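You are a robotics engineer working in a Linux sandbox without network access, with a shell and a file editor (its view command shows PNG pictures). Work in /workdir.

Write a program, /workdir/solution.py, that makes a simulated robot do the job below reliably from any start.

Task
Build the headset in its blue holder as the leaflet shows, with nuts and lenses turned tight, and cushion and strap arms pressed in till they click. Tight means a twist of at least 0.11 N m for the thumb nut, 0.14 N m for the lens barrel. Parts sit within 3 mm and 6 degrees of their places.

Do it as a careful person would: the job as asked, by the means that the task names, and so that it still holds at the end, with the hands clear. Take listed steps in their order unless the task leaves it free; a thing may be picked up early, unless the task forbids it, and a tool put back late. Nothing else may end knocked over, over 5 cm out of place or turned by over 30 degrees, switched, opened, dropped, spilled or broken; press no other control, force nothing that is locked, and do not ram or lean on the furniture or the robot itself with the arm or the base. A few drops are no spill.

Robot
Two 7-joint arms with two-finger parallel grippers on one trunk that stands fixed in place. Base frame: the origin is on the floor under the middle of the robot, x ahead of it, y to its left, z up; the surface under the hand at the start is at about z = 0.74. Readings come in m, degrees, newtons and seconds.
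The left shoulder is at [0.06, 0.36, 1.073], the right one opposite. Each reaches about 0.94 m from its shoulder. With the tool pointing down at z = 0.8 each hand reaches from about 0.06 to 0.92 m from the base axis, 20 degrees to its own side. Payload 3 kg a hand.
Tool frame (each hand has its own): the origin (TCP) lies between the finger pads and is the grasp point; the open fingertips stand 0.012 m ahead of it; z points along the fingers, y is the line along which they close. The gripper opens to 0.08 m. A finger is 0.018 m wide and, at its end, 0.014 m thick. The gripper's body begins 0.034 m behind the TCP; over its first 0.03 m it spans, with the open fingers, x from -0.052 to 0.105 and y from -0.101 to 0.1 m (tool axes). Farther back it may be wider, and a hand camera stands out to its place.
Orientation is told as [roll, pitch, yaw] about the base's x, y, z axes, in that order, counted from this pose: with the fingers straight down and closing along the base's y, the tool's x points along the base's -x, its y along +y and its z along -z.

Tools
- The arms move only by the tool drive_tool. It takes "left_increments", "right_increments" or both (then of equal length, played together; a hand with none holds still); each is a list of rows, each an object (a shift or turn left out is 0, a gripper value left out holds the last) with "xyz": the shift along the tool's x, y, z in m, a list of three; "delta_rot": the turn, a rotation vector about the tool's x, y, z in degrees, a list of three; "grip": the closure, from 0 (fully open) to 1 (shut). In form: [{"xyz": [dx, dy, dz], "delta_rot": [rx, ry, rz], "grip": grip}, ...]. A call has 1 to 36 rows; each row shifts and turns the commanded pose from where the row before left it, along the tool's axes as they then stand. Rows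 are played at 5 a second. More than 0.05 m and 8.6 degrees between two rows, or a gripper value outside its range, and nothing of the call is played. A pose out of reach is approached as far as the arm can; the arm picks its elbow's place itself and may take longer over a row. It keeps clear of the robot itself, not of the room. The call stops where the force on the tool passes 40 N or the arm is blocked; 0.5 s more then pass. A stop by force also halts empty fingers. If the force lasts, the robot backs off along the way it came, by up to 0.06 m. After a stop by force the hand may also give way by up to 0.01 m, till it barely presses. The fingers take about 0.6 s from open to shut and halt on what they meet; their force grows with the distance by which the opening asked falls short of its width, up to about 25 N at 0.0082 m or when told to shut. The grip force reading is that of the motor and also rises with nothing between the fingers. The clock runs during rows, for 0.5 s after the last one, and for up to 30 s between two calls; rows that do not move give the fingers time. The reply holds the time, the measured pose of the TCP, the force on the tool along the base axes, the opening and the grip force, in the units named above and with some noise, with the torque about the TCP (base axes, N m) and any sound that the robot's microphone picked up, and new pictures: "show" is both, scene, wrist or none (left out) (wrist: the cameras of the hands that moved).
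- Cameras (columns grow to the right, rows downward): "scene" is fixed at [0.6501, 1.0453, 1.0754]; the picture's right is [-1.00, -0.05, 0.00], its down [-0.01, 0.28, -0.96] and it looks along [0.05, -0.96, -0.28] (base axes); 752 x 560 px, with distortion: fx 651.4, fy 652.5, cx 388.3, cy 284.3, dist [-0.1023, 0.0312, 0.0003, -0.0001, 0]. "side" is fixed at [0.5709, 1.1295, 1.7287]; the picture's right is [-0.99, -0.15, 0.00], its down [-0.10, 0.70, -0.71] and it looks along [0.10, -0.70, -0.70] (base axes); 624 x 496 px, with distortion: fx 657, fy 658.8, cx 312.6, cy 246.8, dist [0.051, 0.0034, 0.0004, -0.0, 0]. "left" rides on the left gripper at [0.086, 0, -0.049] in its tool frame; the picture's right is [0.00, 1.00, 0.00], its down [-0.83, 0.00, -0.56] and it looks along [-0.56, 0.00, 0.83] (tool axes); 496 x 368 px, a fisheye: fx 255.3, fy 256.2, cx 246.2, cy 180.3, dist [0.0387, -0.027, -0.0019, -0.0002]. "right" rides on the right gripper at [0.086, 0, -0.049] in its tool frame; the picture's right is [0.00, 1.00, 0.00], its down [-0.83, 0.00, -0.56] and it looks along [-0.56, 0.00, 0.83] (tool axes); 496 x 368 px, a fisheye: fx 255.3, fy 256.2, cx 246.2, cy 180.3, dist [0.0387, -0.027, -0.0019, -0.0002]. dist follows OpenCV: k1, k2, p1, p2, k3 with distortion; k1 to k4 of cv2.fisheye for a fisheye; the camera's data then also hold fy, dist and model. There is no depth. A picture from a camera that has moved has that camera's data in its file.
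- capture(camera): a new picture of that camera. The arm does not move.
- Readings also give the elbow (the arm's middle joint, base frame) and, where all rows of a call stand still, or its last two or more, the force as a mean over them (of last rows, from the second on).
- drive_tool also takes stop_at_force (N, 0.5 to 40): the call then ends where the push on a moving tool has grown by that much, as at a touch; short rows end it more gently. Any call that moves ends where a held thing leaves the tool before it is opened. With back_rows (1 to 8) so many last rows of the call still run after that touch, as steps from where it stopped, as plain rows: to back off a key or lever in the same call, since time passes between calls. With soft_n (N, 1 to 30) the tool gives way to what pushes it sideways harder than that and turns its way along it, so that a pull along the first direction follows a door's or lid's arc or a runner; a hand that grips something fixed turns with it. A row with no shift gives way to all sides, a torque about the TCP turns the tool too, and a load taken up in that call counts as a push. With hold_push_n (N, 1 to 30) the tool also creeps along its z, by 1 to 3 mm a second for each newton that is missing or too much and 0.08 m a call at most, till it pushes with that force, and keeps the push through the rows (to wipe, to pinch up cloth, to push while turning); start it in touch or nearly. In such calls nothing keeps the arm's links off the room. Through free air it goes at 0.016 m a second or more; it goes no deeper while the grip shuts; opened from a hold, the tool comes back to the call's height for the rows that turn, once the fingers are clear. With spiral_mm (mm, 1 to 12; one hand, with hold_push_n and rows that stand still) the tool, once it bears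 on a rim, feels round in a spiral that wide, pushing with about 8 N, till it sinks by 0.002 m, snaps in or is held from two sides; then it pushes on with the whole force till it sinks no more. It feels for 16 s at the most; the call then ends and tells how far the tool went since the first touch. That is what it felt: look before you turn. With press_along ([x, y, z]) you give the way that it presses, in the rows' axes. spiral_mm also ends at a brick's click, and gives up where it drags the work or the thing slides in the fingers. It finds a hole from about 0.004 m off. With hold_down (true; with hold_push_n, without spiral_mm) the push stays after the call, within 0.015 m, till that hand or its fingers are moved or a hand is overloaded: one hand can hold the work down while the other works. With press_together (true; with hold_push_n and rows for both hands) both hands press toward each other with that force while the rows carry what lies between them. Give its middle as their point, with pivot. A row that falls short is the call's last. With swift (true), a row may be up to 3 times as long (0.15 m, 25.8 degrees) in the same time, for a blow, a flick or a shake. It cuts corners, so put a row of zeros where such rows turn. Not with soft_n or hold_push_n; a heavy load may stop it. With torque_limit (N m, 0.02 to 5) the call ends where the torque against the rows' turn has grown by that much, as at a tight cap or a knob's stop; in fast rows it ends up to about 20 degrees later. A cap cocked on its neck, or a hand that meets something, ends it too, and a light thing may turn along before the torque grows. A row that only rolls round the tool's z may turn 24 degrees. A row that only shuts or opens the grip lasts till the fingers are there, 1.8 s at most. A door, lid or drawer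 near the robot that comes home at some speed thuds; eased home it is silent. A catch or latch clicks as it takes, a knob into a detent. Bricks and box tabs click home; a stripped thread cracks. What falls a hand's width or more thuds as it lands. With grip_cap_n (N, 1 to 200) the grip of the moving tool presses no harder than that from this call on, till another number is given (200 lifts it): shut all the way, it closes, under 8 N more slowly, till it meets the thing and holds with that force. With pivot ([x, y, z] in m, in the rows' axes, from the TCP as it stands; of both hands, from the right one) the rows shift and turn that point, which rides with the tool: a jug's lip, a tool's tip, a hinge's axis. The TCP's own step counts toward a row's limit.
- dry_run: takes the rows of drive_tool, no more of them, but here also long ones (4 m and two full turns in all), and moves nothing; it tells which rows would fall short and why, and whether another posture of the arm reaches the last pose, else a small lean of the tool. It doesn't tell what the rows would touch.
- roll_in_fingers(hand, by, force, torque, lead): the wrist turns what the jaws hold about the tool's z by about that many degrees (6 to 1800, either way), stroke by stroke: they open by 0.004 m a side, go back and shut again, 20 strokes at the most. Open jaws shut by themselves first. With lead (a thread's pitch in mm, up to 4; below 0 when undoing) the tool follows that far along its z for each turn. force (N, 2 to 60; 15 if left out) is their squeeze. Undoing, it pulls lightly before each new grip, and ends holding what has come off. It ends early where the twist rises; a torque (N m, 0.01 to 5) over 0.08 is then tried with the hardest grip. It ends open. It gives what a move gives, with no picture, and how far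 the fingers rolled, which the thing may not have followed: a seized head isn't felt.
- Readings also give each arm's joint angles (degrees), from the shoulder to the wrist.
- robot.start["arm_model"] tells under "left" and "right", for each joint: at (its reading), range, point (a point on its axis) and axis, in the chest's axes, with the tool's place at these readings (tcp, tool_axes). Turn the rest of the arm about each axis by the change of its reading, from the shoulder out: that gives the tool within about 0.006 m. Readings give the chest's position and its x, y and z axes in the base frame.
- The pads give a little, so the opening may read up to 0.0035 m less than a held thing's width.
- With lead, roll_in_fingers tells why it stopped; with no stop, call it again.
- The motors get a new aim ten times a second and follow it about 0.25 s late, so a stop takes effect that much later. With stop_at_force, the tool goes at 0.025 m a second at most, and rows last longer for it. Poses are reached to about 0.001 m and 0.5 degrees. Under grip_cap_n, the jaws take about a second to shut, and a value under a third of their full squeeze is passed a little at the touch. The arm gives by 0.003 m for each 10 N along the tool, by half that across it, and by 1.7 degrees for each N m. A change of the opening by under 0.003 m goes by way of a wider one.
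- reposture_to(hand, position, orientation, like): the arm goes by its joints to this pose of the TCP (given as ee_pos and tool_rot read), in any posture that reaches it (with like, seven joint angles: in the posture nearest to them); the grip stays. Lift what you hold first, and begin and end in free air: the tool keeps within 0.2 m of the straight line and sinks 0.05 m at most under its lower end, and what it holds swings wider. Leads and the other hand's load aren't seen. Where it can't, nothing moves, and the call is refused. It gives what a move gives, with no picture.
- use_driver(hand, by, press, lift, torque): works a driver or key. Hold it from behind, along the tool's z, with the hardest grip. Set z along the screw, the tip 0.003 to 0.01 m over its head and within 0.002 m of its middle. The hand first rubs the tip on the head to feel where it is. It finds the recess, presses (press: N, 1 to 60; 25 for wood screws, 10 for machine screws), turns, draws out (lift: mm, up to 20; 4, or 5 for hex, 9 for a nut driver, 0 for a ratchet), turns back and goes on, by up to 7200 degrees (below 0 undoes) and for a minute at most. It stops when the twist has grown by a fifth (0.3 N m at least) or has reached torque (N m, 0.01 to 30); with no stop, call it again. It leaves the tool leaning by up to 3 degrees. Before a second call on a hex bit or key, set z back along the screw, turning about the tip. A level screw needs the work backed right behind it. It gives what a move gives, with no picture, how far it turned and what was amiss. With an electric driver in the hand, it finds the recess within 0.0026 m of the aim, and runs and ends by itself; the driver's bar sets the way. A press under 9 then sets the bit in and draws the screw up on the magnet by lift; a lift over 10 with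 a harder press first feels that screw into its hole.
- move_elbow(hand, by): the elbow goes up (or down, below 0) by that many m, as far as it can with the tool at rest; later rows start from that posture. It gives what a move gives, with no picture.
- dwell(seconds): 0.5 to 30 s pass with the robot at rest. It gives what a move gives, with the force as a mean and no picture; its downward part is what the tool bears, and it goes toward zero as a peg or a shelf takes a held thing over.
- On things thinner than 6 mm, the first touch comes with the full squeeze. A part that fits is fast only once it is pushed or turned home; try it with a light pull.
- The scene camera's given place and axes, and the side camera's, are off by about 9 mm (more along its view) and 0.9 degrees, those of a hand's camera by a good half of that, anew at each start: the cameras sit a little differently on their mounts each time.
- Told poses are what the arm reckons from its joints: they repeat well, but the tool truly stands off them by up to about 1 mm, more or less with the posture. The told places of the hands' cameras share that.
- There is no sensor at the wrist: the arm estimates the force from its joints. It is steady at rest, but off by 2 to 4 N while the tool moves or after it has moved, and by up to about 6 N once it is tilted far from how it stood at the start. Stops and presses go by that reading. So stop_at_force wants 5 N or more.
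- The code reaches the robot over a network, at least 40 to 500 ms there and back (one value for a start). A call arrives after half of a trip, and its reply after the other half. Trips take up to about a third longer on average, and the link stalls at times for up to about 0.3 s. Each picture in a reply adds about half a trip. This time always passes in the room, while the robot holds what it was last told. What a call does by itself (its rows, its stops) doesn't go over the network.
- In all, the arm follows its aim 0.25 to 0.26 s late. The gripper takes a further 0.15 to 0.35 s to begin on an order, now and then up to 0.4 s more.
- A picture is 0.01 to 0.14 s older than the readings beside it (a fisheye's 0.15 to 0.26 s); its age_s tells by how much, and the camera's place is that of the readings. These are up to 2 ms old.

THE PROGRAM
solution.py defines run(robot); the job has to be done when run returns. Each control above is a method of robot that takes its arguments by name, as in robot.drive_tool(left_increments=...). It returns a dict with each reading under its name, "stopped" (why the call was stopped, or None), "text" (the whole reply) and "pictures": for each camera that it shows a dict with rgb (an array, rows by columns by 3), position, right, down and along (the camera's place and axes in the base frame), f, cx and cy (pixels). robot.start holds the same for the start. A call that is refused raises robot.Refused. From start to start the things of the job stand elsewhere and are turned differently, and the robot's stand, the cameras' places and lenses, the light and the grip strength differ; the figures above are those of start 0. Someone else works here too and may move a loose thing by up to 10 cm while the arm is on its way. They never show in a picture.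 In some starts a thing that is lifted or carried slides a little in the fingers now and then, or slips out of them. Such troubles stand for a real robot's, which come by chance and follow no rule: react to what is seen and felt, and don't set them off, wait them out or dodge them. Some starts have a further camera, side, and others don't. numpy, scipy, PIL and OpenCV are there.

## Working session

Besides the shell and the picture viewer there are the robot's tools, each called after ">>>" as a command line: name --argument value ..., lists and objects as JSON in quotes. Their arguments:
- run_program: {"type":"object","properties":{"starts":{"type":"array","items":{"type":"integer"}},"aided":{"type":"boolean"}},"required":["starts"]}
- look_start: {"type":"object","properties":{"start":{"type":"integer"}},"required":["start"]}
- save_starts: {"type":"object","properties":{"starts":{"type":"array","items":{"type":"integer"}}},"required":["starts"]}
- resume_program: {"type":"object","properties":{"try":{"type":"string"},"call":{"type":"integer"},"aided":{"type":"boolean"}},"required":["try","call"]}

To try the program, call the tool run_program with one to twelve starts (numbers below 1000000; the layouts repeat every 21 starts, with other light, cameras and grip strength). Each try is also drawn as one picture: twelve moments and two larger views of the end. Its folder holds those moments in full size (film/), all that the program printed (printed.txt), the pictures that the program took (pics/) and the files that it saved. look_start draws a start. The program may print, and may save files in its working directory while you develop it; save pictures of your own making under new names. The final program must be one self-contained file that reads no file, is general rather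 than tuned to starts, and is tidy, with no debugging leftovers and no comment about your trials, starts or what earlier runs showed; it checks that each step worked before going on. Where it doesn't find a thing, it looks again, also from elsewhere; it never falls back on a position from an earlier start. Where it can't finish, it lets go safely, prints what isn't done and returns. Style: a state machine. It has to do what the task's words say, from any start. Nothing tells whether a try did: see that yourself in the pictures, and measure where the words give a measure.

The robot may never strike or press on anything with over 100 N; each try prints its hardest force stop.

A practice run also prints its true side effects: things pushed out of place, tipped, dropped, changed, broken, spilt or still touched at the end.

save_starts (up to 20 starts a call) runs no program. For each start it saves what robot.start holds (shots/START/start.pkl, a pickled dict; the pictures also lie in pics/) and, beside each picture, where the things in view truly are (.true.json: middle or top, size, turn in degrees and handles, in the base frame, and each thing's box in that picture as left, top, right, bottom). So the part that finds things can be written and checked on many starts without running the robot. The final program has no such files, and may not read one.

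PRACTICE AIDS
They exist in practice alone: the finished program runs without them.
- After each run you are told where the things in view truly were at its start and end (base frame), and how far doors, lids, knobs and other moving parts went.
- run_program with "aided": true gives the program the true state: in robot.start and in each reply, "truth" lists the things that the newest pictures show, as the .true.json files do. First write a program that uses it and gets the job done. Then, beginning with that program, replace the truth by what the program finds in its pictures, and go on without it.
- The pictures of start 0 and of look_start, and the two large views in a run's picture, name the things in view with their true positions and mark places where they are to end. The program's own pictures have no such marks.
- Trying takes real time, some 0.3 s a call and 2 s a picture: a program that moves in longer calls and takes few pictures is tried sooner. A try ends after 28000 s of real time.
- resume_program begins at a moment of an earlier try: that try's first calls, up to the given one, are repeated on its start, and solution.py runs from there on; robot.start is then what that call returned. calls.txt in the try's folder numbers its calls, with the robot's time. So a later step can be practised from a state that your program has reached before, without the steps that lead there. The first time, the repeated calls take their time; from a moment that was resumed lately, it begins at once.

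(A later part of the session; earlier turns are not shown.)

View /workdir/v/b.png

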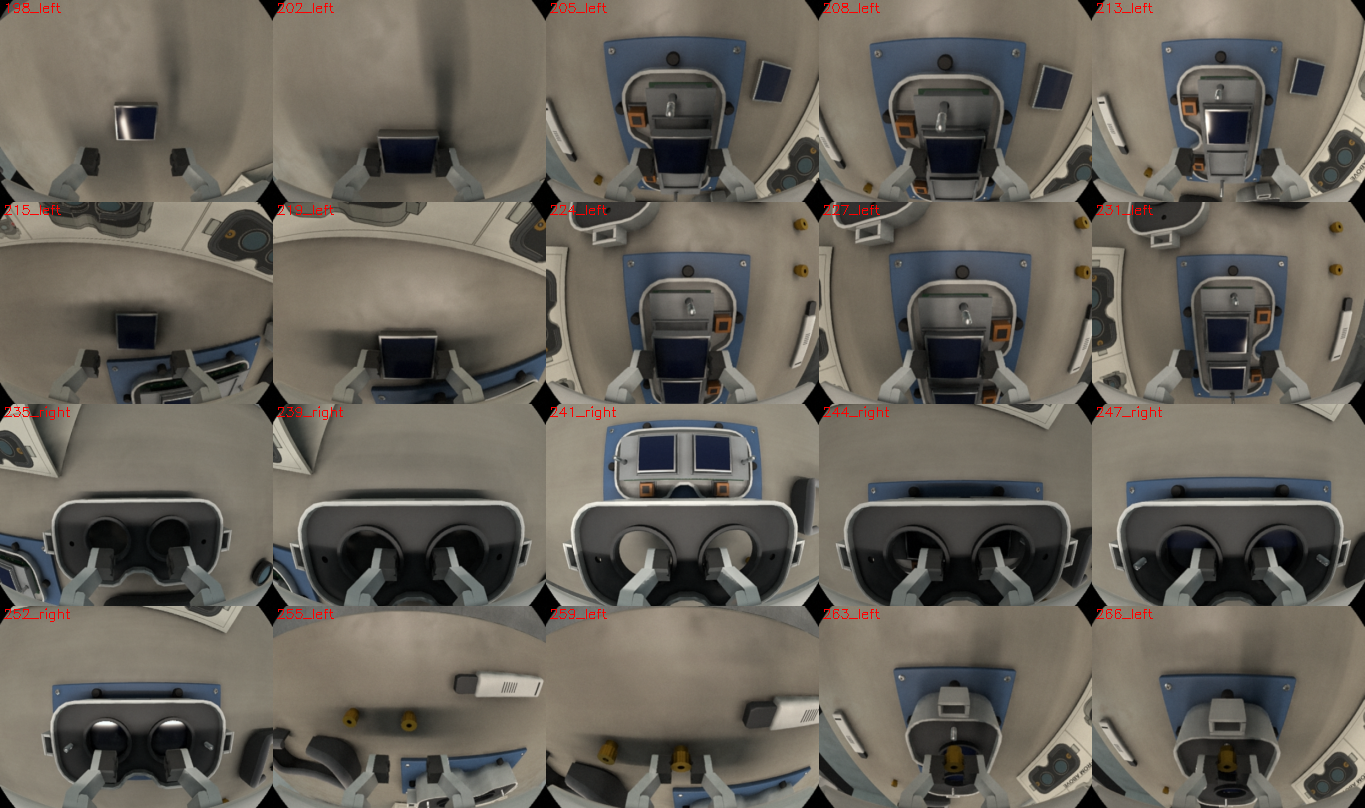

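View /workdir/v/end078.png

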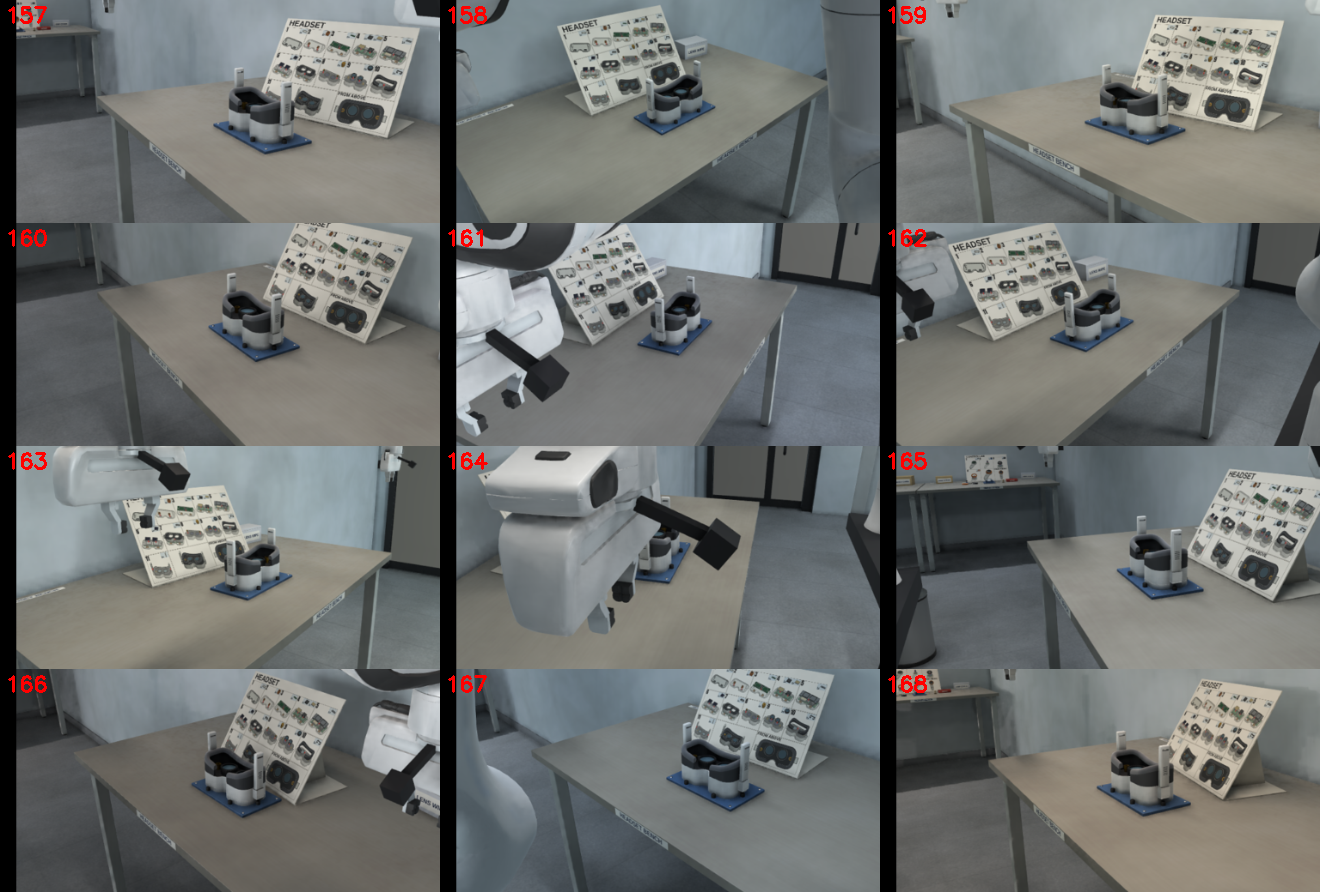

